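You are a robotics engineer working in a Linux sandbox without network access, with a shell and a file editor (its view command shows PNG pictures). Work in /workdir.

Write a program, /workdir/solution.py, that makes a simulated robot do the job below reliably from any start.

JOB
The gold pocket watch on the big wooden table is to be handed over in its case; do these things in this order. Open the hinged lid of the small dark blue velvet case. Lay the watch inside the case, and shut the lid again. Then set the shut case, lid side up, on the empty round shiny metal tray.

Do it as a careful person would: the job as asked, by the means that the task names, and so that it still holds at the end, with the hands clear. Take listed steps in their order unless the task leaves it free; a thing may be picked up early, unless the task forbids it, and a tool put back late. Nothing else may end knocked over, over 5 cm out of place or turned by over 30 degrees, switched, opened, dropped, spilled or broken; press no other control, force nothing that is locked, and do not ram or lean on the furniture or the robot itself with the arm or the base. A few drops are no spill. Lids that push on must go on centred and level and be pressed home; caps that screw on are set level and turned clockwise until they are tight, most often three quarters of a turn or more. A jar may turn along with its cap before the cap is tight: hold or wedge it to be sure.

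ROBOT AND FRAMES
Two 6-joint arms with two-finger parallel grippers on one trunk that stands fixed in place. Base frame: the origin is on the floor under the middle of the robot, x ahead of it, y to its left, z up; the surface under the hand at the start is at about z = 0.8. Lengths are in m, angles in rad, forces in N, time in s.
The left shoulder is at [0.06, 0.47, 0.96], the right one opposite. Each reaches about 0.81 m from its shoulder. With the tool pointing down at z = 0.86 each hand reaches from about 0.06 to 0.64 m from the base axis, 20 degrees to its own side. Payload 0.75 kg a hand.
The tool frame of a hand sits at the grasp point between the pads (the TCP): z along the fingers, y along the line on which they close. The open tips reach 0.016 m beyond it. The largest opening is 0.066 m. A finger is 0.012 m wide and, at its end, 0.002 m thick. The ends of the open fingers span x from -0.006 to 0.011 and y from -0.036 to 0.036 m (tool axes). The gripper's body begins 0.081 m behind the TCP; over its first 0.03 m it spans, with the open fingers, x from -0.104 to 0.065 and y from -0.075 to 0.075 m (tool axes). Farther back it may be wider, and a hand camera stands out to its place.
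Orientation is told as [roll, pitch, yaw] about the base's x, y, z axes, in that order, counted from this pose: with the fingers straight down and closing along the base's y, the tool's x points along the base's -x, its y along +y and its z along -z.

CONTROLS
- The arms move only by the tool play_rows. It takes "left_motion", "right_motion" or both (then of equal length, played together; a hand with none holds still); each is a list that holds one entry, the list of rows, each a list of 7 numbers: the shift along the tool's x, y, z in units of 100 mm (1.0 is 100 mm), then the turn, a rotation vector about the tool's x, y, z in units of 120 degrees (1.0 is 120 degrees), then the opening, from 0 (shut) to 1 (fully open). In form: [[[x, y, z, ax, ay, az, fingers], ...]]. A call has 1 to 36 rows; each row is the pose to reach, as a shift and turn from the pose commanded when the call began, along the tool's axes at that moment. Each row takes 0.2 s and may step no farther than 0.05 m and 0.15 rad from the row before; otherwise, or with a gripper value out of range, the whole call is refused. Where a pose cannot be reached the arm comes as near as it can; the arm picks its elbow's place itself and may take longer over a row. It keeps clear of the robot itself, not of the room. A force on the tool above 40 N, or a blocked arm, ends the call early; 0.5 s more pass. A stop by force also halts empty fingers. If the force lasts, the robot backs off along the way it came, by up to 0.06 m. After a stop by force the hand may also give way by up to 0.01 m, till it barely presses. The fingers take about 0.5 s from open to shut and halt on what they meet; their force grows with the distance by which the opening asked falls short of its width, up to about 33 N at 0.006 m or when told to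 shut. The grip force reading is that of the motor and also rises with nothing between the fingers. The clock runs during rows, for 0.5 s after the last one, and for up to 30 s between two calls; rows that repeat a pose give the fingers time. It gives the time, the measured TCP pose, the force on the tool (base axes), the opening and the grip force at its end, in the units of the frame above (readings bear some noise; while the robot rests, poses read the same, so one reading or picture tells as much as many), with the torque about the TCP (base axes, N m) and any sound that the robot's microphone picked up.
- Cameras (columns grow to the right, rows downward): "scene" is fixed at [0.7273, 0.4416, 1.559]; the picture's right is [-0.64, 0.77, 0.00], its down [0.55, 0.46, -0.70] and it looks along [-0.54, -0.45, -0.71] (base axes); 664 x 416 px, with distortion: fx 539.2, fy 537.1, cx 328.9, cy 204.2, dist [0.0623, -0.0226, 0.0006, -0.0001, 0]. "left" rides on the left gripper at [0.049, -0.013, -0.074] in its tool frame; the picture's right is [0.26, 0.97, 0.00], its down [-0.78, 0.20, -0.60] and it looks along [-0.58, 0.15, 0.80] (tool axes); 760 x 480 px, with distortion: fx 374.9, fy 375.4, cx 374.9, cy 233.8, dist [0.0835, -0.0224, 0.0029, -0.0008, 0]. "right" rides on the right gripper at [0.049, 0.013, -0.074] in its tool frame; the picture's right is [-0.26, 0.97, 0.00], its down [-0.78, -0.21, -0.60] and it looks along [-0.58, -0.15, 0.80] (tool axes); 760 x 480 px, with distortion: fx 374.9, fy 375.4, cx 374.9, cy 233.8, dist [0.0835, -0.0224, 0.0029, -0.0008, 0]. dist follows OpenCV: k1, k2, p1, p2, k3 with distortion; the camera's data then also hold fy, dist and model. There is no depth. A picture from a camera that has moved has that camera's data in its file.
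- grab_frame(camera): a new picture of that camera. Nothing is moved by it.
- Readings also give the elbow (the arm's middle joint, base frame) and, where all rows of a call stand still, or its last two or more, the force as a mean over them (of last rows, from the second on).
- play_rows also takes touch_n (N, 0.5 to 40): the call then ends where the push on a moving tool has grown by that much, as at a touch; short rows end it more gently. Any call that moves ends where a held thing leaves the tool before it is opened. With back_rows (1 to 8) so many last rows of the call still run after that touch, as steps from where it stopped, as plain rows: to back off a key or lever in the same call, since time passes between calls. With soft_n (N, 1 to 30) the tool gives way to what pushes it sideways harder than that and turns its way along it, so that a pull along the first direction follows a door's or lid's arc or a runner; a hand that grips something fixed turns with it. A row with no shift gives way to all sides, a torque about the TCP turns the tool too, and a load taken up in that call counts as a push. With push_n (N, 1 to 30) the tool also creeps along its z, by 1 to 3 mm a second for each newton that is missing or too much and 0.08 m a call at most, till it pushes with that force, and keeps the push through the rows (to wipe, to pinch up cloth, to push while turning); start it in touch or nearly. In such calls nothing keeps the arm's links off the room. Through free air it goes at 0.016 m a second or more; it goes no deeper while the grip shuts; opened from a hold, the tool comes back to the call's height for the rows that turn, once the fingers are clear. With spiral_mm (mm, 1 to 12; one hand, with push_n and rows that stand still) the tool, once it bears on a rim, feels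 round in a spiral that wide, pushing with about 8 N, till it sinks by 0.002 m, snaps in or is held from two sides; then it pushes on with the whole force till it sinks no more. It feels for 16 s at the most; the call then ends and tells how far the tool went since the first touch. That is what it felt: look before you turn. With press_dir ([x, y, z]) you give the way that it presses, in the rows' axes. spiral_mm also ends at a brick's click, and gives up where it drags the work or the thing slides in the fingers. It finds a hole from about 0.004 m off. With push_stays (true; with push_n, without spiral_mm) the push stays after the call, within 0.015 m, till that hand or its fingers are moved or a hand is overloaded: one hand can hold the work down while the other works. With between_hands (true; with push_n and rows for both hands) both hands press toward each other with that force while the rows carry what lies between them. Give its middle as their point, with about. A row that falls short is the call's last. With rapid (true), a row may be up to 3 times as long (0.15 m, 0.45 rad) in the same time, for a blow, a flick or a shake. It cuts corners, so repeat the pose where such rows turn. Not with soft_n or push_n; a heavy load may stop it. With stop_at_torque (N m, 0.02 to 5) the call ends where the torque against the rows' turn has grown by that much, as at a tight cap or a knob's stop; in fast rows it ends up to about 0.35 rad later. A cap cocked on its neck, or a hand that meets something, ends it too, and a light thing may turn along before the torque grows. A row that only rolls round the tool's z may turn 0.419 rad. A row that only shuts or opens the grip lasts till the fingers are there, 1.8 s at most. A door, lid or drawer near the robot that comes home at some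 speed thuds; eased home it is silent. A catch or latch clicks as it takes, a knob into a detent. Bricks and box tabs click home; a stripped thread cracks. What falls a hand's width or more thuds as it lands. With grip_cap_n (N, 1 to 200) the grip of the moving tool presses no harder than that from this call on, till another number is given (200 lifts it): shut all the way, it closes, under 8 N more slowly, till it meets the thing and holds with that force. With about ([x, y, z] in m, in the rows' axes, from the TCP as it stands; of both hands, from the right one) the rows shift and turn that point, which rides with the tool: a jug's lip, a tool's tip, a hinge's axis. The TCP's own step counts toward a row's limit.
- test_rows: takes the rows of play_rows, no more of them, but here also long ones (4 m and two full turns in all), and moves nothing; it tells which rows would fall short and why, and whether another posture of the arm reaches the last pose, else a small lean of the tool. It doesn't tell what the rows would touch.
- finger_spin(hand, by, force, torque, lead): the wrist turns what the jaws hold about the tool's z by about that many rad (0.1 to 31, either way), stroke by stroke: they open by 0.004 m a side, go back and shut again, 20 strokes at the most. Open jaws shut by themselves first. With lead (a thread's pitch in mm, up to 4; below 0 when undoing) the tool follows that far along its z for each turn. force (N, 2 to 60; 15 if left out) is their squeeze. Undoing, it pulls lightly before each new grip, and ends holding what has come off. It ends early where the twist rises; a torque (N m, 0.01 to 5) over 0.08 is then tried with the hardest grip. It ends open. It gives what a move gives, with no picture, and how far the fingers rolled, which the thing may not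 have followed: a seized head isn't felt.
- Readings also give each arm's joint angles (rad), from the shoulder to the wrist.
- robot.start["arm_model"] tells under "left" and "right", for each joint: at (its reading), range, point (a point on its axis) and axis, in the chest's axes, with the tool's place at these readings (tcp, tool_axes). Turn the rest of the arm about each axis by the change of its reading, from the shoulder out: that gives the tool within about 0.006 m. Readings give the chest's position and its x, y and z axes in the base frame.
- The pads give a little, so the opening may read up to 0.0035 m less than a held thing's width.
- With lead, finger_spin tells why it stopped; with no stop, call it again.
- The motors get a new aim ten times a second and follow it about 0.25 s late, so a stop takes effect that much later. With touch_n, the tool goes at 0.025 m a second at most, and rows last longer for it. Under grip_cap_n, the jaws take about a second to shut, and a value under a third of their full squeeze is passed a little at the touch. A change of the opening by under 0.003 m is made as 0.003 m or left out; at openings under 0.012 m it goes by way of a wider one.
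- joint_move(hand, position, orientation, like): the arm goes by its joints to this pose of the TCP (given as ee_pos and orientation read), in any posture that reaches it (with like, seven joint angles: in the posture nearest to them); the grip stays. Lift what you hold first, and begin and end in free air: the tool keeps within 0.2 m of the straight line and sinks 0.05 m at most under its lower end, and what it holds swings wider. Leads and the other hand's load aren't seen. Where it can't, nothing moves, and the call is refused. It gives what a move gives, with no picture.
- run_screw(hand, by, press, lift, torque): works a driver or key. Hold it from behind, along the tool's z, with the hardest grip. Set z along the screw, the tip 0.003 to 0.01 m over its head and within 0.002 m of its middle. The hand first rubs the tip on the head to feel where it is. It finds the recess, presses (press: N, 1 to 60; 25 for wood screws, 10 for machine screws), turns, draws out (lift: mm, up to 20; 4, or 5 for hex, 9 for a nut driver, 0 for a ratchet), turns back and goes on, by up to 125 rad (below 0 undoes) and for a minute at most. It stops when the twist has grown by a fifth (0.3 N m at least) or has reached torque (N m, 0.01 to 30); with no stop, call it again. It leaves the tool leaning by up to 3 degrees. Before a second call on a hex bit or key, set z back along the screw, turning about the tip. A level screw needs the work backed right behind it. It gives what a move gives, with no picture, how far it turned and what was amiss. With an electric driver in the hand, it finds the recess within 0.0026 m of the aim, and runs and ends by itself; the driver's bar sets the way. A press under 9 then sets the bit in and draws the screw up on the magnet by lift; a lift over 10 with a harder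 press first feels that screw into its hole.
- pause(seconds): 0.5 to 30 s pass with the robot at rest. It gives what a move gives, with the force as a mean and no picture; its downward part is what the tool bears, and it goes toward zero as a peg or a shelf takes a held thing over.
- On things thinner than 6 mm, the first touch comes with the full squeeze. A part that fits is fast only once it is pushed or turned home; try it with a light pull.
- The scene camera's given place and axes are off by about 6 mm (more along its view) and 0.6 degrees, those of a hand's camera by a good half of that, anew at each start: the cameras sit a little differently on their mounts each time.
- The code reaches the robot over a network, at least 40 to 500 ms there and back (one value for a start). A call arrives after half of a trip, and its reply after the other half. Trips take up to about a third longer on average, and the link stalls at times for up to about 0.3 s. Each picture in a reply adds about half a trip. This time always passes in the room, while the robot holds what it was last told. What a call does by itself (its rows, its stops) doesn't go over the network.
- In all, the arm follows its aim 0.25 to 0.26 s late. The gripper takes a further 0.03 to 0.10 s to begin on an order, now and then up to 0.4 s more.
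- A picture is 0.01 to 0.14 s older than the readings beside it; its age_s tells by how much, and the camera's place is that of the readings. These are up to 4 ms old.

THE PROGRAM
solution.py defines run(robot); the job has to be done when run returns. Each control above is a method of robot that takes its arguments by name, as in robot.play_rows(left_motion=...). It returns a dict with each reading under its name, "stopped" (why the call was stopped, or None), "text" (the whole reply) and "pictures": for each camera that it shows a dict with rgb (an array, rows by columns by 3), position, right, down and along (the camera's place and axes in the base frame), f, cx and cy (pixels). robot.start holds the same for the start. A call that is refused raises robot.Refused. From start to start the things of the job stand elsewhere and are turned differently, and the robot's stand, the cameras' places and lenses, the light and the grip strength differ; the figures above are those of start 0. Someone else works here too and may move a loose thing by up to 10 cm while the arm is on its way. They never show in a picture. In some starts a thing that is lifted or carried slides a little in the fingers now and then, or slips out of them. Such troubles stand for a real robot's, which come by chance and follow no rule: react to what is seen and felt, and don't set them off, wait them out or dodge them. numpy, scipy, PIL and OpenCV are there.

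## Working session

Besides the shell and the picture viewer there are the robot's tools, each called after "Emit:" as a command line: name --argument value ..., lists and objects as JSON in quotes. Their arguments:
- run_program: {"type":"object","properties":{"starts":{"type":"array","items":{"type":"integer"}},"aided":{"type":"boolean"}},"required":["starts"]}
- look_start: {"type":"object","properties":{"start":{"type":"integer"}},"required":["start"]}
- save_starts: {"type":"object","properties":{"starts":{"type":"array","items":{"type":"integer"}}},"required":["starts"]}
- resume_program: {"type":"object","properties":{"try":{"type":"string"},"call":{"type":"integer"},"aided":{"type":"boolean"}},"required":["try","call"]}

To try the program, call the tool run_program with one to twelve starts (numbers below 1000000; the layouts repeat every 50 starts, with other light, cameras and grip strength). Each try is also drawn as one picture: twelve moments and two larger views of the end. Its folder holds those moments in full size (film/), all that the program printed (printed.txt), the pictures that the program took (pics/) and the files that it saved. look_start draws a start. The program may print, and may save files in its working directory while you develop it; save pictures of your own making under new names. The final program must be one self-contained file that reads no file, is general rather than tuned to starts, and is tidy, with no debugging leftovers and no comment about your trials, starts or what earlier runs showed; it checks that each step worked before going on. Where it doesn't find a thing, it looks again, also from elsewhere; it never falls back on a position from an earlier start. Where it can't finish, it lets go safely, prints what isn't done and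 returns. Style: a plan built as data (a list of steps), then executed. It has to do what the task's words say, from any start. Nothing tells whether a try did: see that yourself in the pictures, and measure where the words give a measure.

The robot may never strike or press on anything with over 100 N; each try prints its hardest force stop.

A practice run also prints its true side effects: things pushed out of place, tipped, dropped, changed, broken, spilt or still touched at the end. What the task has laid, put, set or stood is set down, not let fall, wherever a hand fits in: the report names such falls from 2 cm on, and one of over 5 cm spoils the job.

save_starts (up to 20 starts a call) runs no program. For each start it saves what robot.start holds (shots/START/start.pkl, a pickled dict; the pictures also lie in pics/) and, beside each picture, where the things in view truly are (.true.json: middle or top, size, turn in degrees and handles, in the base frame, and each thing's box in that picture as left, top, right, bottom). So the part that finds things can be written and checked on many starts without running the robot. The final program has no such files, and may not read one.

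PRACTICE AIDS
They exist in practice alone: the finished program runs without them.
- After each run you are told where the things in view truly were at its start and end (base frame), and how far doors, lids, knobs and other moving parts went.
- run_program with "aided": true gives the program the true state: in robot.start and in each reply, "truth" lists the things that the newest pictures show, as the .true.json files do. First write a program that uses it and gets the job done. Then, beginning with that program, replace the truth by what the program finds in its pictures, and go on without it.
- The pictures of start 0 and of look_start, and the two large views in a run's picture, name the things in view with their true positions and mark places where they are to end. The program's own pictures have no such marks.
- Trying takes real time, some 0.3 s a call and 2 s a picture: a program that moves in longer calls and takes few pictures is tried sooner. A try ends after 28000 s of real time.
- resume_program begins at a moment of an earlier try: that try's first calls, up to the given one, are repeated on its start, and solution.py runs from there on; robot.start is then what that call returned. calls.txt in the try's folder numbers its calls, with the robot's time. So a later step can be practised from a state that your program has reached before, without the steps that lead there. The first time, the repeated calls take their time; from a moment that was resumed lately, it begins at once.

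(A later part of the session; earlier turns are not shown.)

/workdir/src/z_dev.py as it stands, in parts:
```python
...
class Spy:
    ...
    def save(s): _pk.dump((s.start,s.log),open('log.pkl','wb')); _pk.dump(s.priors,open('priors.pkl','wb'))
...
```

Emit:
run_program --starts '[40,41,42,43,44,45,46,47,48,49]' --aided false

```text
start 40: the program ran to its end; ended at 222 s after 152 calls; force stops 0; side effects: none; picture: runs/031_start40/film.png
truly, at the start (base frame, m): jewel case lid middle [0.411, -0.073, 0.829], turned to -0.0 degrees (shut 0.0, open 100.0); pocket watch middle [0.54, -0.031, 0.806], turned -155.0 degrees; jewel case inside top [0.411, -0.073, 0.806], turned 56.0 degrees; velvet jewel case middle [0.411, -0.073, 0.811], turned 56.0 degrees; tarnished salver middle [0.37, 0.208, 0.808], turned 18.0 degrees; napkin ring middle [0.37, -0.4, 0.813], turned 90.0 degrees; juice glass middle [0.65, 0.13, 0.843], turned 90.0 degrees; leather coaster middle [0.625, -0.21, 0.803], turned 90.0 degrees; walnut middle [0.644, -0.05, 0.82], turned 50.0 degrees; walnut middle [0.644, -0.009, 0.82], turned -45.0 degrees; orange half middle [0.645, 0.33, 0.826], turned 90.0 degrees; walnut middle [0.68, -0.071, 0.82], turned 102.0 degrees; orange half middle [0.68, 0.27, 0.826], turned 90.0 degrees; leather coaster middle [0.625, -0.31, 0.803], turned 90.0 degrees; nut dish middle [0.68, -0.03, 0.81], turned 90.0 degrees; walnut middle [0.68, 0.012, 0.82], turned -78.0 degrees
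truly, at the end (base frame, m): jewel case lid middle [0.375, 0.205, 0.833], turned to -0.0 degrees (shut 0.0, open 100.0); jewel case inside top [0.375, 0.205, 0.81], turned 76.0 degrees; velvet jewel case middle [0.375, 0.205, 0.815], turned 76.0 degrees; tarnished salver middle [0.37, 0.208, 0.808], turned 18.0 degrees; napkin ring middle [0.37, -0.4, 0.813], turned 90.0 degrees; lighter trigger middle [0.615, -0.592, 0.823], slid to -0.0 (shut 0.0, open 0.005); candle lighter middle [0.615, -0.62, 0.81], turned -90.0 degrees; leather coaster middle [0.625, -0.41, 0.803], turned 90.0 degrees
truly, parts that move: jewel case lid turns from 0 (shut) to 100 (open) degrees: -0 at the start, -0 to 96.9 on the way, -0 at the end; lighter trigger slides from 0 (shut) to 5 (open) mm: -0 at the start, -0 to -0 on the way, -0 at the end
Done: the watch is in its shut case on the tray.

start 41: the program ran to its end; ended at 199 s after 119 calls; force stops 0; side effects: none; picture: runs/031_start41/film.png
truly, at the start (base frame, m): jewel case lid middle [0.334, -0.242, 0.829], turned to -0.0 degrees (shut 0.0, open 100.0); pocket watch middle [0.371, -0.036, 0.806], turned 179.0 degrees; jewel case inside top [0.334, -0.242, 0.806], turned -116.0 degrees; velvet jewel case middle [0.334, -0.242, 0.811], turned -116.0 degrees; tarnished salver middle [0.373, 0.148, 0.808], turned -98.0 degrees; napkin ring middle [0.32, -0.45, 0.813], turned 90.0 degrees; leather coaster middle [0.575, -0.36, 0.803], turned 90.0 degrees; leather coaster middle [0.575, -0.26, 0.803], turned 90.0 degrees; walnut middle [0.594, -0.059, 0.82], turned -45.0 degrees; walnut middle [0.594, -0.101, 0.82], turned 50.0 degrees; juice glass middle [0.6, 0.08, 0.843], turned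 90.0 degrees; leather coaster middle [0.575, -0.46, 0.803], turned 90.0 degrees; walnut middle [0.63, -0.038, 0.82], turned -78.0 degrees; nut dish middle [0.63, -0.08, 0.81], turned 90.0 degrees; walnut middle [0.63, -0.122, 0.82], turned 102.0 degrees; walnut middle [0.666, -0.059, 0.82], turned -130.0 degrees
truly, at the end (base frame, m): jewel case lid middle [0.374, 0.147, 0.833], turned to -0.0 degrees (shut 0.0, open 100.0); pocket watch middle [0.374, 0.145, 0.816], turned 16.0 degrees; jewel case inside top [0.374, 0.147, 0.81], turned 75.0 degrees; velvet jewel case middle [0.374, 0.147, 0.815], turned 75.0 degrees; tarnished salver middle [0.373, 0.148, 0.808], turned -98.0 degrees; napkin ring middle [0.32, -0.45, 0.813], turned 90.0 degrees; leather coaster middle [0.575, -0.46, 0.803], turned 90.0 degrees; leather coaster middle [0.575, -0.36, 0.803], turned 90.0 degrees; lighter trigger middle [0.565, -0.642, 0.823], slid to -0.0 (shut 0.0, open 0.005); candle lighter middle [0.565, -0.67, 0.81], turned -90.0 degrees; water jug middle [0.64, 0.62, 0.905], turned -70.0 degrees; orange half middle [0.596, 0.28, 0.826], turned 90.0 degrees; leather coaster middle [0.575, -0.26, 0.803], turned 90.0 degrees
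truly, parts that move: jewel case lid turns from 0 (shut) to 100 (open) degrees: -0 at the start, -0 to 95.9 on the way, -0 at the end; lighter trigger slides from 0 (shut) to 5 (open) mm: -0 at the start, -0 to -0 on the way, -0 at the end
Done: the watch is in its shut case on the tray.

start 42: the program ran to its end; ended at 263 s after 192 calls; force stops 0; side effects: none; picture: runs/031_start42/film.png
truly, at the start (base frame, m): jewel case lid middle [0.394, -0.128, 0.829], turned to -0.0 degrees (shut 0.0, open 100.0); pocket watch middle [0.408, 0.013, 0.806], turned 126.0 degrees; jewel case inside top [0.394, -0.128, 0.806], turned 158.0 degrees; velvet jewel case middle [0.394, -0.128, 0.811], turned 158.0 degrees; tarnished salver middle [0.379, 0.208, 0.808], turned -145.0 degrees; napkin ring middle [0.32, -0.4, 0.813], turned 90.0 degrees; leather coaster middle [0.575, -0.31, 0.803], turned 90.0 degrees; leather coaster middle [0.575, -0.21, 0.803], turned 90.0 degrees; juice glass middle [0.6, 0.13, 0.843], turned 90.0 degrees; leather coaster middle [0.575, -0.41, 0.803], turned 90.0 degrees; walnut middle [0.594, -0.009, 0.82], turned -45.0 degrees; walnut middle [0.594, -0.051, 0.82], turned 50.0 degrees; walnut middle [0.63, 0.012, 0.82], turned -78.0 degrees; walnut middle [0.63, -0.072, 0.82], turned 102.0 degrees; nut dish middle [0.63, -0.03, 0.81], turned 90.0 degrees; orange half middle [0.63, 0.27, 0.826], turned 90.0 degrees
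truly, at the end (base frame, m): jewel case lid middle [0.38, 0.208, 0.833], turned to -0.0 degrees (shut 0.0, open 100.0); jewel case inside top [0.38, 0.207, 0.81], turned -104.0 degrees; velvet jewel case middle [0.38, 0.207, 0.815], turned -104.0 degrees; tarnished salver middle [0.379, 0.208, 0.808], turned -145.0 degrees; napkin ring middle [0.32, -0.4, 0.813], turned 90.0 degrees; lighter trigger middle [0.565, -0.592, 0.823], slid to -0.0 (shut 0.0, open 0.005); candle lighter middle [0.565, -0.62, 0.81], turned -90.0 degrees; leather coaster middle [0.575, -0.41, 0.803], turned 90.0 degrees; orange half middle [0.596, 0.33, 0.826], turned 90.0 degrees; leather coaster middle [0.575, -0.31, 0.803], turned 90.0 degrees; water jug middle [0.64, 0.67, 0.905], turned -70.0 degrees
truly, parts that move: jewel case lid turns from 0 (shut) to 100 (open) degrees: -0 at the start, -0 to 94.8 on the way, -0 at the end; lighter trigger slides from 0 (shut) to 5 (open) mm: -0 at the start, -0 to -0 on the way, -0 at the end
set the case on the tray: the right arm was stopped: stopped in row 8 (right hand): the held thing left the tool; the commanded pose is now the measured one
Done: the watch is in its shut case on the tray.

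start 43: the program ran to its end; ended at 276 s after 184 calls; force stops 0; side effects: none; picture: runs/031_start43/film.png
truly, at the start (base frame, m): jewel case lid middle [0.543, -0.132, 0.829], turned to -0.0 degrees (shut 0.0, open 100.0); pocket watch middle [0.43, -0.071, 0.806], turned 87.0 degrees; jewel case inside top [0.543, -0.132, 0.806], turned 179.0 degrees; velvet jewel case middle [0.543, -0.132, 0.811], turned 179.0 degrees; tarnished salver middle [0.401, 0.171, 0.808], turned 1.0 degrees; napkin ring middle [0.37, -0.4, 0.813], turned 90.0 degrees; juice glass middle [0.65, 0.13, 0.843], turned 90.0 degrees; walnut middle [0.644, -0.009, 0.82], turned -45.0 degrees; walnut middle [0.644, -0.051, 0.82], turned 50.0 degrees; walnut middle [0.68, 0.012, 0.82], turned -78.0 degrees; leather coaster middle [0.625, -0.21, 0.803], turned 90.0 degrees; leather coaster middle [0.625, -0.31, 0.803], turned 90.0 degrees; nut dish middle [0.68, -0.03, 0.81], turned 90.0 degrees; walnut middle [0.68, -0.072, 0.82], turned 102.0 degrees; orange half middle [0.68, 0.27, 0.826], turned 90.0 degrees; orange half middle [0.646, 0.33, 0.826], turned 90.0 degrees
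truly, at the end (base frame, m): jewel case lid middle [0.399, 0.174, 0.833], turned to -0.0 degrees (shut 0.0, open 100.0); jewel case inside top [0.399, 0.175, 0.81], turned 15.0 degrees; velvet jewel case middle [0.399, 0.175, 0.815], turned 15.0 degrees; tarnished salver middle [0.401, 0.171, 0.808], turned 1.0 degrees; napkin ring middle [0.37, -0.4, 0.813], turned 90.0 degrees; lighter trigger middle [0.615, -0.592, 0.823], slid to -0.0 (shut 0.0, open 0.005); candle lighter middle [0.615, -0.62, 0.81], turned -90.0 degrees; leather coaster middle [0.625, -0.41, 0.803], turned 90.0 degrees
truly, parts that move: jewel case lid turns from 0 (shut) to 100 (open) degrees: -0 at the start, -0 to 96.8 on the way, -0 at the end; lighter trigger slides from 0 (shut) to 5 (open) mm: -0 at the start, -0 to -0 on the way, -0 at the end
Done: the watch is in its shut case on the tray.

start 44: the program ran to its end; ended at 237 s after 149 calls; force stops 0; side effects: none; picture: runs/031_start44/film.png
truly, at the start (base frame, m): jewel case lid middle [0.317, -0.283, 0.829], turned to -0.0 degrees (shut 0.0, open 100.0); pocket watch middle [0.278, -0.176, 0.806], turned 86.0 degrees; jewel case inside top [0.317, -0.283, 0.806], turned -154.0 degrees; velvet jewel case middle [0.317, -0.283, 0.811], turned -154.0 degrees; tarnished salver middle [0.35, 0.191, 0.808], turned 52.0 degrees; napkin ring middle [0.32, -0.45, 0.813], turned 90.0 degrees; walnut middle [0.594, -0.059, 0.82], turned -45.0 degrees; walnut middle [0.594, -0.1, 0.82], turned 50.0 degrees; juice glass middle [0.6, 0.08, 0.843], turned 90.0 degrees; walnut middle [0.63, -0.038, 0.82], turned -78.0 degrees; nut dish middle [0.63, -0.08, 0.81], turned 90.0 degrees; walnut middle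 [0.63, -0.121, 0.82], turned 102.0 degrees; leather coaster middle [0.575, -0.46, 0.803], turned 90.0 degrees; leather coaster middle [0.575, -0.26, 0.803], turned 90.0 degrees; walnut middle [0.666, -0.059, 0.82], turned -130.0 degrees; walnut middle [0.666, -0.1, 0.82], turned 135.0 degrees
truly, at the end (base frame, m): jewel case lid middle [0.353, 0.192, 0.833], turned to -0.0 degrees (shut 0.0, open 100.0); jewel case inside top [0.353, 0.192, 0.81], turned -180.0 degrees; velvet jewel case middle [0.353, 0.192, 0.815], turned -180.0 degrees; tarnished salver middle [0.35, 0.191, 0.808], turned 52.0 degrees; napkin ring middle [0.32, -0.45, 0.813], turned 90.0 degrees; leather coaster middle [0.575, -0.46, 0.803], turned 90.0 degrees; leather coaster middle [0.575, -0.36, 0.803], turned 90.0 degrees; lighter trigger middle [0.565, -0.642, 0.823], slid to -0.0 (shut 0.0, open 0.005); candle lighter middle [0.565, -0.67, 0.81], turned -90.0 degrees; water jug middle [0.64, 0.62, 0.905], turned -70.0 degrees; orange half middle [0.595, 0.28, 0.826], turned 90.0 degrees; leather coaster middle [0.575, -0.26, 0.803], turned 90.0 degrees
truly, parts that move: jewel case lid turns from 0 (shut) to 100 (open) degrees: -0 at the start, -0 to 97.2 on the way, -0 at the end; lighter trigger slides from 0 (shut) to 5 (open) mm: -0 at the start, -0 to -0 on the way, -0 at the end
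lay the watch in the case: the watch does not show where it was
Done: the watch is in its shut case on the tray.

start 45: the program ran to its end; ended at 287 s after 188 calls; force stops 0; side effects: none; picture: runs/031_start45/film.png
truly, at the start (base frame, m): jewel case lid middle [0.323, -0.138, 0.829], turned to -0.0 degrees (shut 0.0, open 100.0); pocket watch middle [0.412, -0.007, 0.806], turned -90.0 degrees; jewel case inside top [0.323, -0.138, 0.806], turned 153.0 degrees; velvet jewel case middle [0.323, -0.138, 0.811], turned 153.0 degrees; tarnished salver middle [0.32, 0.274, 0.808], turned 101.0 degrees; napkin ring middle [0.32, -0.4, 0.813], turned 90.0 degrees; leather coaster middle [0.575, -0.21, 0.803], turned 90.0 degrees; juice glass middle [0.6, 0.13, 0.843], turned 90.0 degrees; leather coaster middle [0.575, -0.31, 0.803], turned 90.0 degrees; walnut middle [0.594, -0.009, 0.82], turned -45.0 degrees; walnut middle [0.594, -0.05, 0.82], turned 50.0 degrees; walnut middle [0.63, 0.012, 0.82], turned -78.0 degrees; walnut middle [0.63, -0.071, 0.82], turned 102.0 degrees; leather coaster middle [0.575, -0.41, 0.803], turned 90.0 degrees; nut dish middle [0.63, -0.03, 0.81], turned 90.0 degrees; orange half middle [0.63, 0.27, 0.826], turned 90.0 degrees
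truly, at the end (base frame, m): jewel case lid middle [0.317, 0.273, 0.833], turned to -0.0 degrees (shut 0.0, open 100.0); jewel case inside top [0.318, 0.273, 0.81], turned -150.0 degrees; velvet jewel case middle [0.318, 0.273, 0.815], turned -150.0 degrees; tarnished salver middle [0.32, 0.274, 0.808], turned 101.0 degrees; napkin ring middle [0.32, -0.4, 0.813], turned 90.0 degrees; lighter trigger middle [0.565, -0.592, 0.823], slid to -0.0 (shut 0.0, open 0.005); candle lighter middle [0.565, -0.62, 0.81], turned -90.0 degrees; leather coaster middle [0.575, -0.41, 0.803], turned 90.0 degrees; orange half middle [0.595, 0.33, 0.826], turned 90.0 degrees; leather coaster middle [0.575, -0.31, 0.803], turned 90.0 degrees; water jug middle [0.64, 0.67, 0.905], turned -70.0 degrees
truly, parts that move: jewel case lid turns from 0 (shut) to 100 (open) degrees: -0 at the start, -0 to 96 on the way, -0 at the end; lighter trigger slides from 0 (shut) to 5 (open) mm: -0 at the start, -0 to -0 on the way, -0 at the end
lay the watch in the case: the watch does not show where it was
Done: the watch is in its shut case on the tray.

start 46: the program ran to its end; ended at 237 s after 147 calls; force stops 0; side effects: none; picture: runs/031_start46/film.png
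truly, at the start (base frame, m): jewel case lid middle [0.402, -0.216, 0.829], turned to -0.0 degrees (shut 0.0, open 100.0); pocket watch middle [0.48, -0.018, 0.806], turned 65.0 degrees; jewel case inside top [0.402, -0.216, 0.806], turned 68.0 degrees; velvet jewel case middle [0.402, -0.216, 0.811], turned 68.0 degrees; tarnished salver middle [0.411, 0.184, 0.808], turned 15.0 degrees; napkin ring middle [0.37, -0.35, 0.813], turned 90.0 degrees; walnut middle [0.644, 0.041, 0.82], turned -45.0 degrees; walnut middle [0.644, 0.0, 0.82], turned 50.0 degrees; juice glass middle [0.65, 0.18, 0.843], turned 90.0 degrees; walnut middle [0.68, 0.062, 0.82], turned -78.0 degrees; walnut middle [0.68, -0.021, 0.82], turned 102.0 degrees; nut dish middle [0.68, 0.02, 0.81], turned 90.0 degrees; leather coaster middle [0.625, -0.16, 0.803], turned 90.0 degrees; walnut middle [0.716, 0.041, 0.82], turned -130.0 degrees; walnut middle [0.716, 0.0, 0.82], turned 135.0 degrees; leather coaster middle [0.625, -0.26, 0.803], turned 90.0 degrees
truly, at the end (base frame, m): jewel case lid middle [0.415, 0.185, 0.833], turned to -0.0 degrees (shut 0.0, open 100.0); jewel case inside top [0.415, 0.185, 0.81], turned 77.0 degrees; velvet jewel case middle [0.415, 0.185, 0.815], turned 77.0 degrees; tarnished salver middle [0.411, 0.184, 0.808], turned 15.0 degrees; napkin ring middle [0.37, -0.35, 0.813], turned 90.0 degrees; lighter trigger middle [0.615, -0.542, 0.823], slid to -0.0 (shut 0.0, open 0.005); candle lighter middle [0.615, -0.57, 0.81], turned -90.0 degrees; leather coaster middle [0.625, -0.36, 0.803], turned 90.0 degrees
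truly, parts that move: jewel case lid turns from 0 (shut) to 100 (open) degrees: -0 at the start, -0 to 96.6 on the way, -0 at the end; lighter trigger slides from 0 (shut) to 5 (open) mm: -0 at the start, -0 to -0 on the way, -0 at the end
Done: the watch is in its shut case on the tray.

start 47: the program ran to its end; ended at 225 s after 146 calls; force stops 0; side effects: none; picture: runs/031_start47/film.png
truly, at the start (base frame, m): jewel case lid middle [0.34, -0.047, 0.829], turned to -0.0 degrees (shut 0.0, open 100.0); pocket watch middle [0.277, 0.094, 0.806], turned 26.0 degrees; jewel case inside top [0.34, -0.047, 0.806], turned 176.0 degrees; velvet jewel case middle [0.34, -0.047, 0.811], turned 176.0 degrees; tarnished salver middle [0.419, 0.31, 0.808], turned 0.0 degrees; napkin ring middle [0.32, -0.35, 0.813], turned 90.0 degrees; leather coaster middle [0.575, -0.16, 0.803], turned 90.0 degrees; walnut middle [0.594, -0.001, 0.82], turned 50.0 degrees; leather coaster middle [0.575, -0.26, 0.803], turned 90.0 degrees; walnut middle [0.594, 0.041, 0.82], turned -45.0 degrees; walnut middle [0.63, -0.022, 0.82], turned 102.0 degrees; nut dish middle [0.63, 0.02, 0.81], turned 90.0 degrees; walnut middle [0.63, 0.062, 0.82], turned -78.0 degrees; walnut middle [0.666, -0.001, 0.82], turned 135.0 degrees; juice glass middle [0.6, 0.18, 0.843], turned 90.0 degrees; leather coaster middle [0.575, -0.36, 0.803], turned 90.0 degrees
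truly, at the end (base frame, m): jewel case lid middle [0.422, 0.307, 0.833], turned to -0.0 degrees (shut 0.0, open 100.0); jewel case inside top [0.422, 0.307, 0.81], turned -90.0 degrees; velvet jewel case middle [0.422, 0.307, 0.815], turned -90.0 degrees; tarnished salver middle [0.419, 0.31, 0.808], turned 0.0 degrees; napkin ring middle [0.32, -0.35, 0.813], turned 90.0 degrees; lighter trigger middle [0.565, -0.542, 0.823], slid to -0.0 (shut 0.0, open 0.005); candle lighter middle [0.565, -0.57, 0.81], turned -90.0 degrees; orange half middle [0.596, 0.38, 0.826], turned 90.0 degrees; leather coaster middle [0.575, -0.36, 0.803], turned 90.0 degrees; side plate middle [0.63, 0.36, 0.81], turned 90.0 degrees; leather coaster middle [0.575, -0.26, 0.803], turned 90.0 degrees; orange half middle [0.63, 0.32, 0.826], turned 90.0 degrees
truly, parts that move: jewel case lid turns from 0 (shut) to 100 (open) degrees: -0 at the start, -0 to 99.8 on the way, -0 at the end; lighter trigger slides from 0 (shut) to 5 (open) mm: -0 at the start, -0 to -0 on the way, -0 at the end
Done: the watch is in its shut case on the tray.

start 48: the program ran to its end; ended at 204 s after 146 calls; force stops 0; side effects: none; picture: runs/031_start48/film.png
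truly, at the start (base frame, m): jewel case lid middle [0.447, -0.15, 0.829], turned to -0.0 degrees (shut 0.0, open 100.0); pocket watch middle [0.347, -0.038, 0.806], turned -67.0 degrees; jewel case inside top [0.447, -0.15, 0.806], turned 173.0 degrees; velvet jewel case middle [0.447, -0.15, 0.811], turned 173.0 degrees; tarnished salver middle [0.311, 0.156, 0.808], turned 108.0 degrees; juice glass middle [0.6, 0.08, 0.843], turned 90.0 degrees; napkin ring middle [0.32, -0.45, 0.813], turned 90.0 degrees; walnut middle [0.594, -0.059, 0.82], turned -45.0 degrees; walnut middle [0.594, -0.101, 0.82], turned 50.0 degrees; leather coaster middle [0.575, -0.26, 0.803], turned 90.0 degrees; walnut middle [0.63, -0.038, 0.82], turned -78.0 degrees; walnut middle [0.63, -0.122, 0.82], turned 102.0 degrees; nut dish middle [0.63, -0.08, 0.81], turned 90.0 degrees; leather coaster middle [0.575, -0.36, 0.803], turned 90.0 degrees; orange half middle [0.63, 0.22, 0.826], turned 90.0 degrees; walnut middle [0.666, -0.059, 0.82], turned -130.0 degrees
truly, at the end (base frame, m): jewel case lid middle [0.309, 0.145, 0.833], turned to -0.0 degrees (shut 0.0, open 100.0); pocket watch middle [0.308, 0.143, 0.816], turned -59.0 degrees; jewel case inside top [0.309, 0.145, 0.81], turned -120.0 degrees; velvet jewel case middle [0.309, 0.145, 0.815], turned -120.0 degrees; tarnished salver middle [0.311, 0.156, 0.808], turned 108.0 degrees; napkin ring middle [0.32, -0.45, 0.813], turned 90.0 degrees; leather coaster middle [0.575, -0.46, 0.803], turned 90.0 degrees; leather coaster middle [0.575, -0.36, 0.803], turned 90.0 degrees; lighter trigger middle [0.565, -0.642, 0.823], slid to -0.0 (shut 0.0, open 0.005); candle lighter middle [0.565, -0.67, 0.81], turned -90.0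 degrees; water jug middle [0.64, 0.62, 0.905], turned -70.0 degrees; orange half middle [0.596, 0.28, 0.826], turned 90.0 degrees; leather coaster middle [0.575, -0.26, 0.803], turned 90.0 degrees
truly, parts that move: jewel case lid turns from 0 (shut) to 100 (open) degrees: -0 at the start, -0 to 96.1 on the way, -0 at the end; lighter trigger slides from 0 (shut) to 5 (open) mm: -0 at the start, -0 to -0 on the way, -0 at the end
open the lid: the case is not as it was
Done: the watch is in its shut case on the tray.

start 49: the program ran to its end; ended at 231 s after 163 calls; force stops 0; side effects: none; picture: runs/031_start49/film.png
truly, at the start (base frame, m): jewel case lid middle [0.415, -0.165, 0.829], turned to -0.0 degrees (shut 0.0, open 100.0); pocket watch middle [0.449, -0.006, 0.806], turned 10.0 degrees; jewel case inside top [0.415, -0.165, 0.806], turned -165.0 degrees; velvet jewel case middle [0.415, -0.165, 0.811], turned -165.0 degrees; tarnished salver middle [0.409, 0.177, 0.808], turned -130.0 degrees; napkin ring middle [0.37, -0.4, 0.813], turned 90.0 degrees; leather coaster middle [0.625, -0.31, 0.803], turned 90.0 degrees; leather coaster middle [0.625, -0.21, 0.803], turned 90.0 degrees; leather coaster middle [0.625, -0.41, 0.803], turned 90.0 degrees; juice glass middle [0.65, 0.13, 0.843], turned 90.0 degrees; candle lighter middle [0.615, -0.62, 0.81], turned -90.0 degrees; walnut middle [0.644, -0.051, 0.82], turned 50.0 degrees; walnut middle [0.644, -0.009, 0.82], turned -45.0 degrees; lighter trigger middle [0.615, -0.592, 0.823], slid to -0.0 (shut 0.0, open 0.005); walnut middle [0.68, -0.072, 0.82], turned 102.0 degrees; walnut middle [0.68, 0.012, 0.82], turned -78.0 degrees
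truly, at the end (base frame, m): jewel case lid middle [0.41, 0.176, 0.833], turned to -0.0 degrees (shut 0.0, open 100.0); jewel case inside top [0.41, 0.176, 0.81], turned -166.0 degrees; velvet jewel case middle [0.41, 0.176, 0.815], turned -166.0 degrees; tarnished salver middle [0.409, 0.177, 0.808], turned -130.0 degrees; napkin ring middle [0.37, -0.4, 0.813], turned 90.0 degrees; lighter trigger middle [0.615, -0.592, 0.823], slid to -0.0 (shut 0.0, open 0.005); candle lighter middle [0.615, -0.62, 0.81], turned -90.0 degrees; leather coaster middle [0.625, -0.41, 0.803], turned 90.0 degrees
truly, parts that move: jewel case lid turns from 0 (shut) to 100 (open) degrees: -0 at the start, -0 to 97.9 on the way, -0 at the end; lighter trigger slides from 0 (shut) to 5 (open) mm: -0 at the start, -0 to -0 on the way, -0 at the end
open the lid: the case does not show where it was
Done: the watch is in its shut case on the tray.
```

```bash
cd /workdir; ls runs/031_start40 runs/031_start40/film; ls runs/031_start40/pics | grep png | tr '\n' ' '; sed -n '1,6p' runs/031_start40/calls.txt | cut -c1-200; grep -n -i -e thud -e stopped runs/031_start4*/calls.txt | cut -c1-220
```

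```text
runs/031_start40:
calls.txt
film
film.png
pics
printed.txt
solution.py

runs/031_start40/film:
00_0s.png
01_10s.png
02_28s.png
03_44s.png
04_64s.png
05_80s.png
06_100s.png
07_124s.png
08_146s.png
09_171s.png
10_200s.png
11_222s.png
000_left.png 000_right.png 000_scene.png 003_scene.png 007_scene.png 008_scene.png 011_left.png 016_right.png 018_right.png 021_right.png 023_right.png 026_right.png 031_right.png 034_right.png 036_right.png 038_right.png 041_right.png 043_right.png 048_right.png 049_scene.png 051_right.png 054_right.png 056_right.png 059_right.png 061_right.png 063_right.png 064_scene.png 066_right.png 067_scene.png 069_right.png 072_right.png 074_right.png 076_right.png 079_right.png 082_right.png 085_right.png 087_right.png 089_right.png 092_right.png 097_right.png 099_right.png 101_right.png 104_right.png 106_right.png 108_right.png 113_right.png 115_scene.png 117_right.png 119_right.png 122_right.png 124_right.png 126_right.png 128_right.png 129_scene.png 131_right.png 133_right.png 135_right.png 139_right.png 144_left.png 146_left.png 148_left.png 150_left.png 152_left.png 155_left.png 156_scene.png 158_left.png 159_scene.png 161_left.png 163_left.png 165_left.png 167_left.png 170_left.png 173_left.png 176_scene.png 1 0.9 s joint_move
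2 1.7 s joint_move
3 1.9 s grab_frame
4 6.3 s play_rows
5 10.0 s play_rows
6 10.1 s grab_frame
```

```bash
cd /workdir; cmp solution.py old/solution_final1.py && echo same; ls runs | tail -15; for s in 40 42 43 44 45 46 47 49; do echo == $s; cat runs/031_start$s/printed.txt; ls runs/031_start$s/pics | grep png | wc -l; done
```

```text
same
030_start7038
030_start7039
030_start8020
030_start8032
030_start8038
031_start40
031_start41
031_start42
031_start43
031_start44
031_start45
031_start46
031_start47
031_start48
031_start49
== 40
Done: the watch is in its shut case on the tray.
74
== 42
set the case on the tray: the right arm was stopped: stopped in row 8 (right hand): the held thing left the tool; the commanded pose is now the measured one
Done: the watch is in its shut case on the tray.
92
== 43
Done: the watch is in its shut case on the tray.
89
== 44
lay the watch in the case: the watch does not show where it was
Done: the watch is in its shut case on the tray.
73
== 45
lay the watch in the case: the watch does not show where it was
Done: the watch is in its shut case on the tray.
92
== 46
Done: the watch is in its shut case on the tray.
72
== 47
Done: the watch is in its shut case on the tray.
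72
== 49
open the lid: the case does not show where it was
Done: the watch is in its shut case on the tray.
79
```

```bash
cd /workdir; ls runs/031_start40 runs/031_start40/film; cat runs/031_start40/calls.txt | cut -c1-140 | head -220
```

```text
runs/031_start40:
calls.txt
film
film.png
pics
printed.txt
solution.py

runs/031_start40/film:
00_0s.png
01_10s.png
02_28s.png
03_44s.png
04_64s.png
05_80s.png
06_100s.png
07_124s.png
08_146s.png
09_171s.png
10_200s.png
11_222s.png
1 0.9 s joint_move
2 1.7 s joint_move
3 1.9 s grab_frame
4 6.3 s play_rows
5 10.0 s play_rows
6 10.1 s grab_frame
7 10.9 s grab_frame
8 16.4 s play_rows
9 16.5 s grab_frame
10 22.0 s play_rows
11 27.7 s play_rows
12 27.8 s grab_frame
13 30.4 s play_rows
14 30.6 s grab_frame
15 32.8 s play_rows
16 32.9 s grab_frame
17 34.9 s play_rows
18 35.2 s grab_frame
19 38.4 s play_rows
20 38.5 s grab_frame
21 42.3 s play_rows
22 43.7 s play_rows
23 45.8 s play_rows
24 46.0 s grab_frame
25 49.4 s play_rows
26 49.5 s grab_frame
27 51.2 s play_rows
28 51.4 s grab_frame
29 53.3 s play_rows
30 53.5 s grab_frame
31 55.3 s play_rows
32 55.5 s grab_frame
33 59.2 s play_rows
34 59.3 s grab_frame
35 63.6 s play_rows
36 65.0 s play_rows
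37 67.1 s play_rows
38 67.2 s grab_frame
39 67.7 s grab_frame
40 72.7 s play_rows
41 72.8 s grab_frame
42 75.2 s play_rows
43 75.3 s grab_frame
44 77.7 s play_rows
45 77.8 s grab_frame
46 79.8 s play_rows
47 79.9 s grab_frame
48 81.9 s play_rows
49 82.0 s grab_frame
50 84.3 s play_rows
51 84.5 s grab_frame
52 84.7 s grab_frame
53 87.5 s play_rows
54 87.7 s grab_frame
55 88.8 s grab_frame
56 92.3 s play_rows
57 92.5 s grab_frame
58 94.3 s play_rows
59 94.4 s grab_frame
60 96.4 s play_rows
61 96.5 s grab_frame
62 98.5 s play_rows
63 98.7 s grab_frame
64 100.4 s play_rows
65 100.6 s grab_frame
66 102.2 s play_rows
67 104.6 s play_rows
68 104.8 s grab_frame
69 107.1 s play_rows
70 107.2 s grab_frame
71 110.1 s play_rows
72 110.2 s grab_frame
73 112.2 s play_rows
74 112.3 s grab_frame
75 116.1 s play_rows
76 116.2 s grab_frame
77 120.0 s play_rows
78 121.4 s play_rows
79 123.5 s play_rows
80 123.6 s grab_frame
81 127.0 s play_rows
82 127.2 s grab_frame
83 128.9 s play_rows
84 129.1 s grab_frame
85 131.0 s play_rows
86 131.2 s grab_frame
87 132.9 s play_rows
88 133.1 s grab_frame
89 135.6 s play_rows
90 135.8 s grab_frame
91 139.5 s play_rows
92 141.0 s play_rows
93 143.1 s play_rows
94 143.2 s grab_frame
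95 145.6 s play_rows
96 145.7 s grab_frame
97 150.2 s play_rows
98 150.4 s grab_frame
99 152.5 s play_rows
100 152.6 s grab_frame
101 154.8 s play_rows
102 155.0 s grab_frame
103 157.3 s play_rows
104 157.5 s grab_frame
105 159.2 s play_rows
106 159.4 s grab_frame
107 161.7 s play_rows
108 161.9 s grab_frame
109 162.1 s grab_frame
110 165.1 s play_rows
111 165.2 s grab_frame
112 167.4 s play_rows
113 167.6 s grab_frame
114 169.5 s play_rows
115 169.7 s grab_frame
116 171.2 s play_rows
117 173.7 s play_rows
118 173.8 s grab_frame
119 176.0 s play_rows
120 180.1 s play_rows
121 184.5 s play_rows
122 184.7 s grab_frame
123 186.9 s play_rows
124 187.0 s grab_frame
125 189.2 s play_rows
126 189.3 s grab_frame
127 191.7 s play_rows
128 191.8 s grab_frame
129 193.4 s play_rows
130 193.5 s grab_frame
131 195.9 s play_rows
132 196.0 s grab_frame
133 196.2 s grab_frame
134 199.6 s play_rows
135 199.7 s grab_frame
136 200.0 s grab_frame
137 202.7 s play_rows
138 202.9 s grab_frame
139 204.9 s play_rows
140 205.0 s grab_frame
141 207.0 s play_rows
142 207.1 s grab_frame
143 208.9 s play_rows
144 209.1 s grab_frame
145 210.8 s play_rows
146 211.0 s grab_frame
147 212.5 s play_rows
148 215.0 s play_rows
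149 215.1 s grab_frame
150 217.3 s play_rows
151 221.2 s play_rows
152 221.6 s grab_frame
```

```bash
cd /workdir; mkdir -p chk; cat > chk/sheet.py <<'E'
import sys,glob,os
from PIL import Image, ImageDraw
def sheet(s,lo,hi,out,cols=6,w=316,h=200):
    fs=sorted(glob.glob(f'runs/031_start{s}/pics/*.png'))
    fs=fs[int(lo*len(fs)):int(hi*len(fs))]
    rows=(len(fs)+cols-1)//cols
    im=Image.new('RGB',(cols*w,rows*h))
    for i,f in enumerate(fs):
        p=Image.open(f).convert('RGB').resize((w,h))
        ImageDraw.Draw(p).text((3,3),os.path.basename(f)[:-4],fill=(255,0,0))
        im.paste(p,((i%cols)*w,(i//cols)*h))
    im.save(out)
if __name__=='__main__':
    sheet(sys.argv[1],float(sys.argv[2]),float(sys.argv[3]),sys.argv[4])
E
for s in 40 42 43 44 45 46 47 49; do python3 chk/sheet.py $s 0.45 0.78 chk/s$s.png; done
```

```text
(no output)
```

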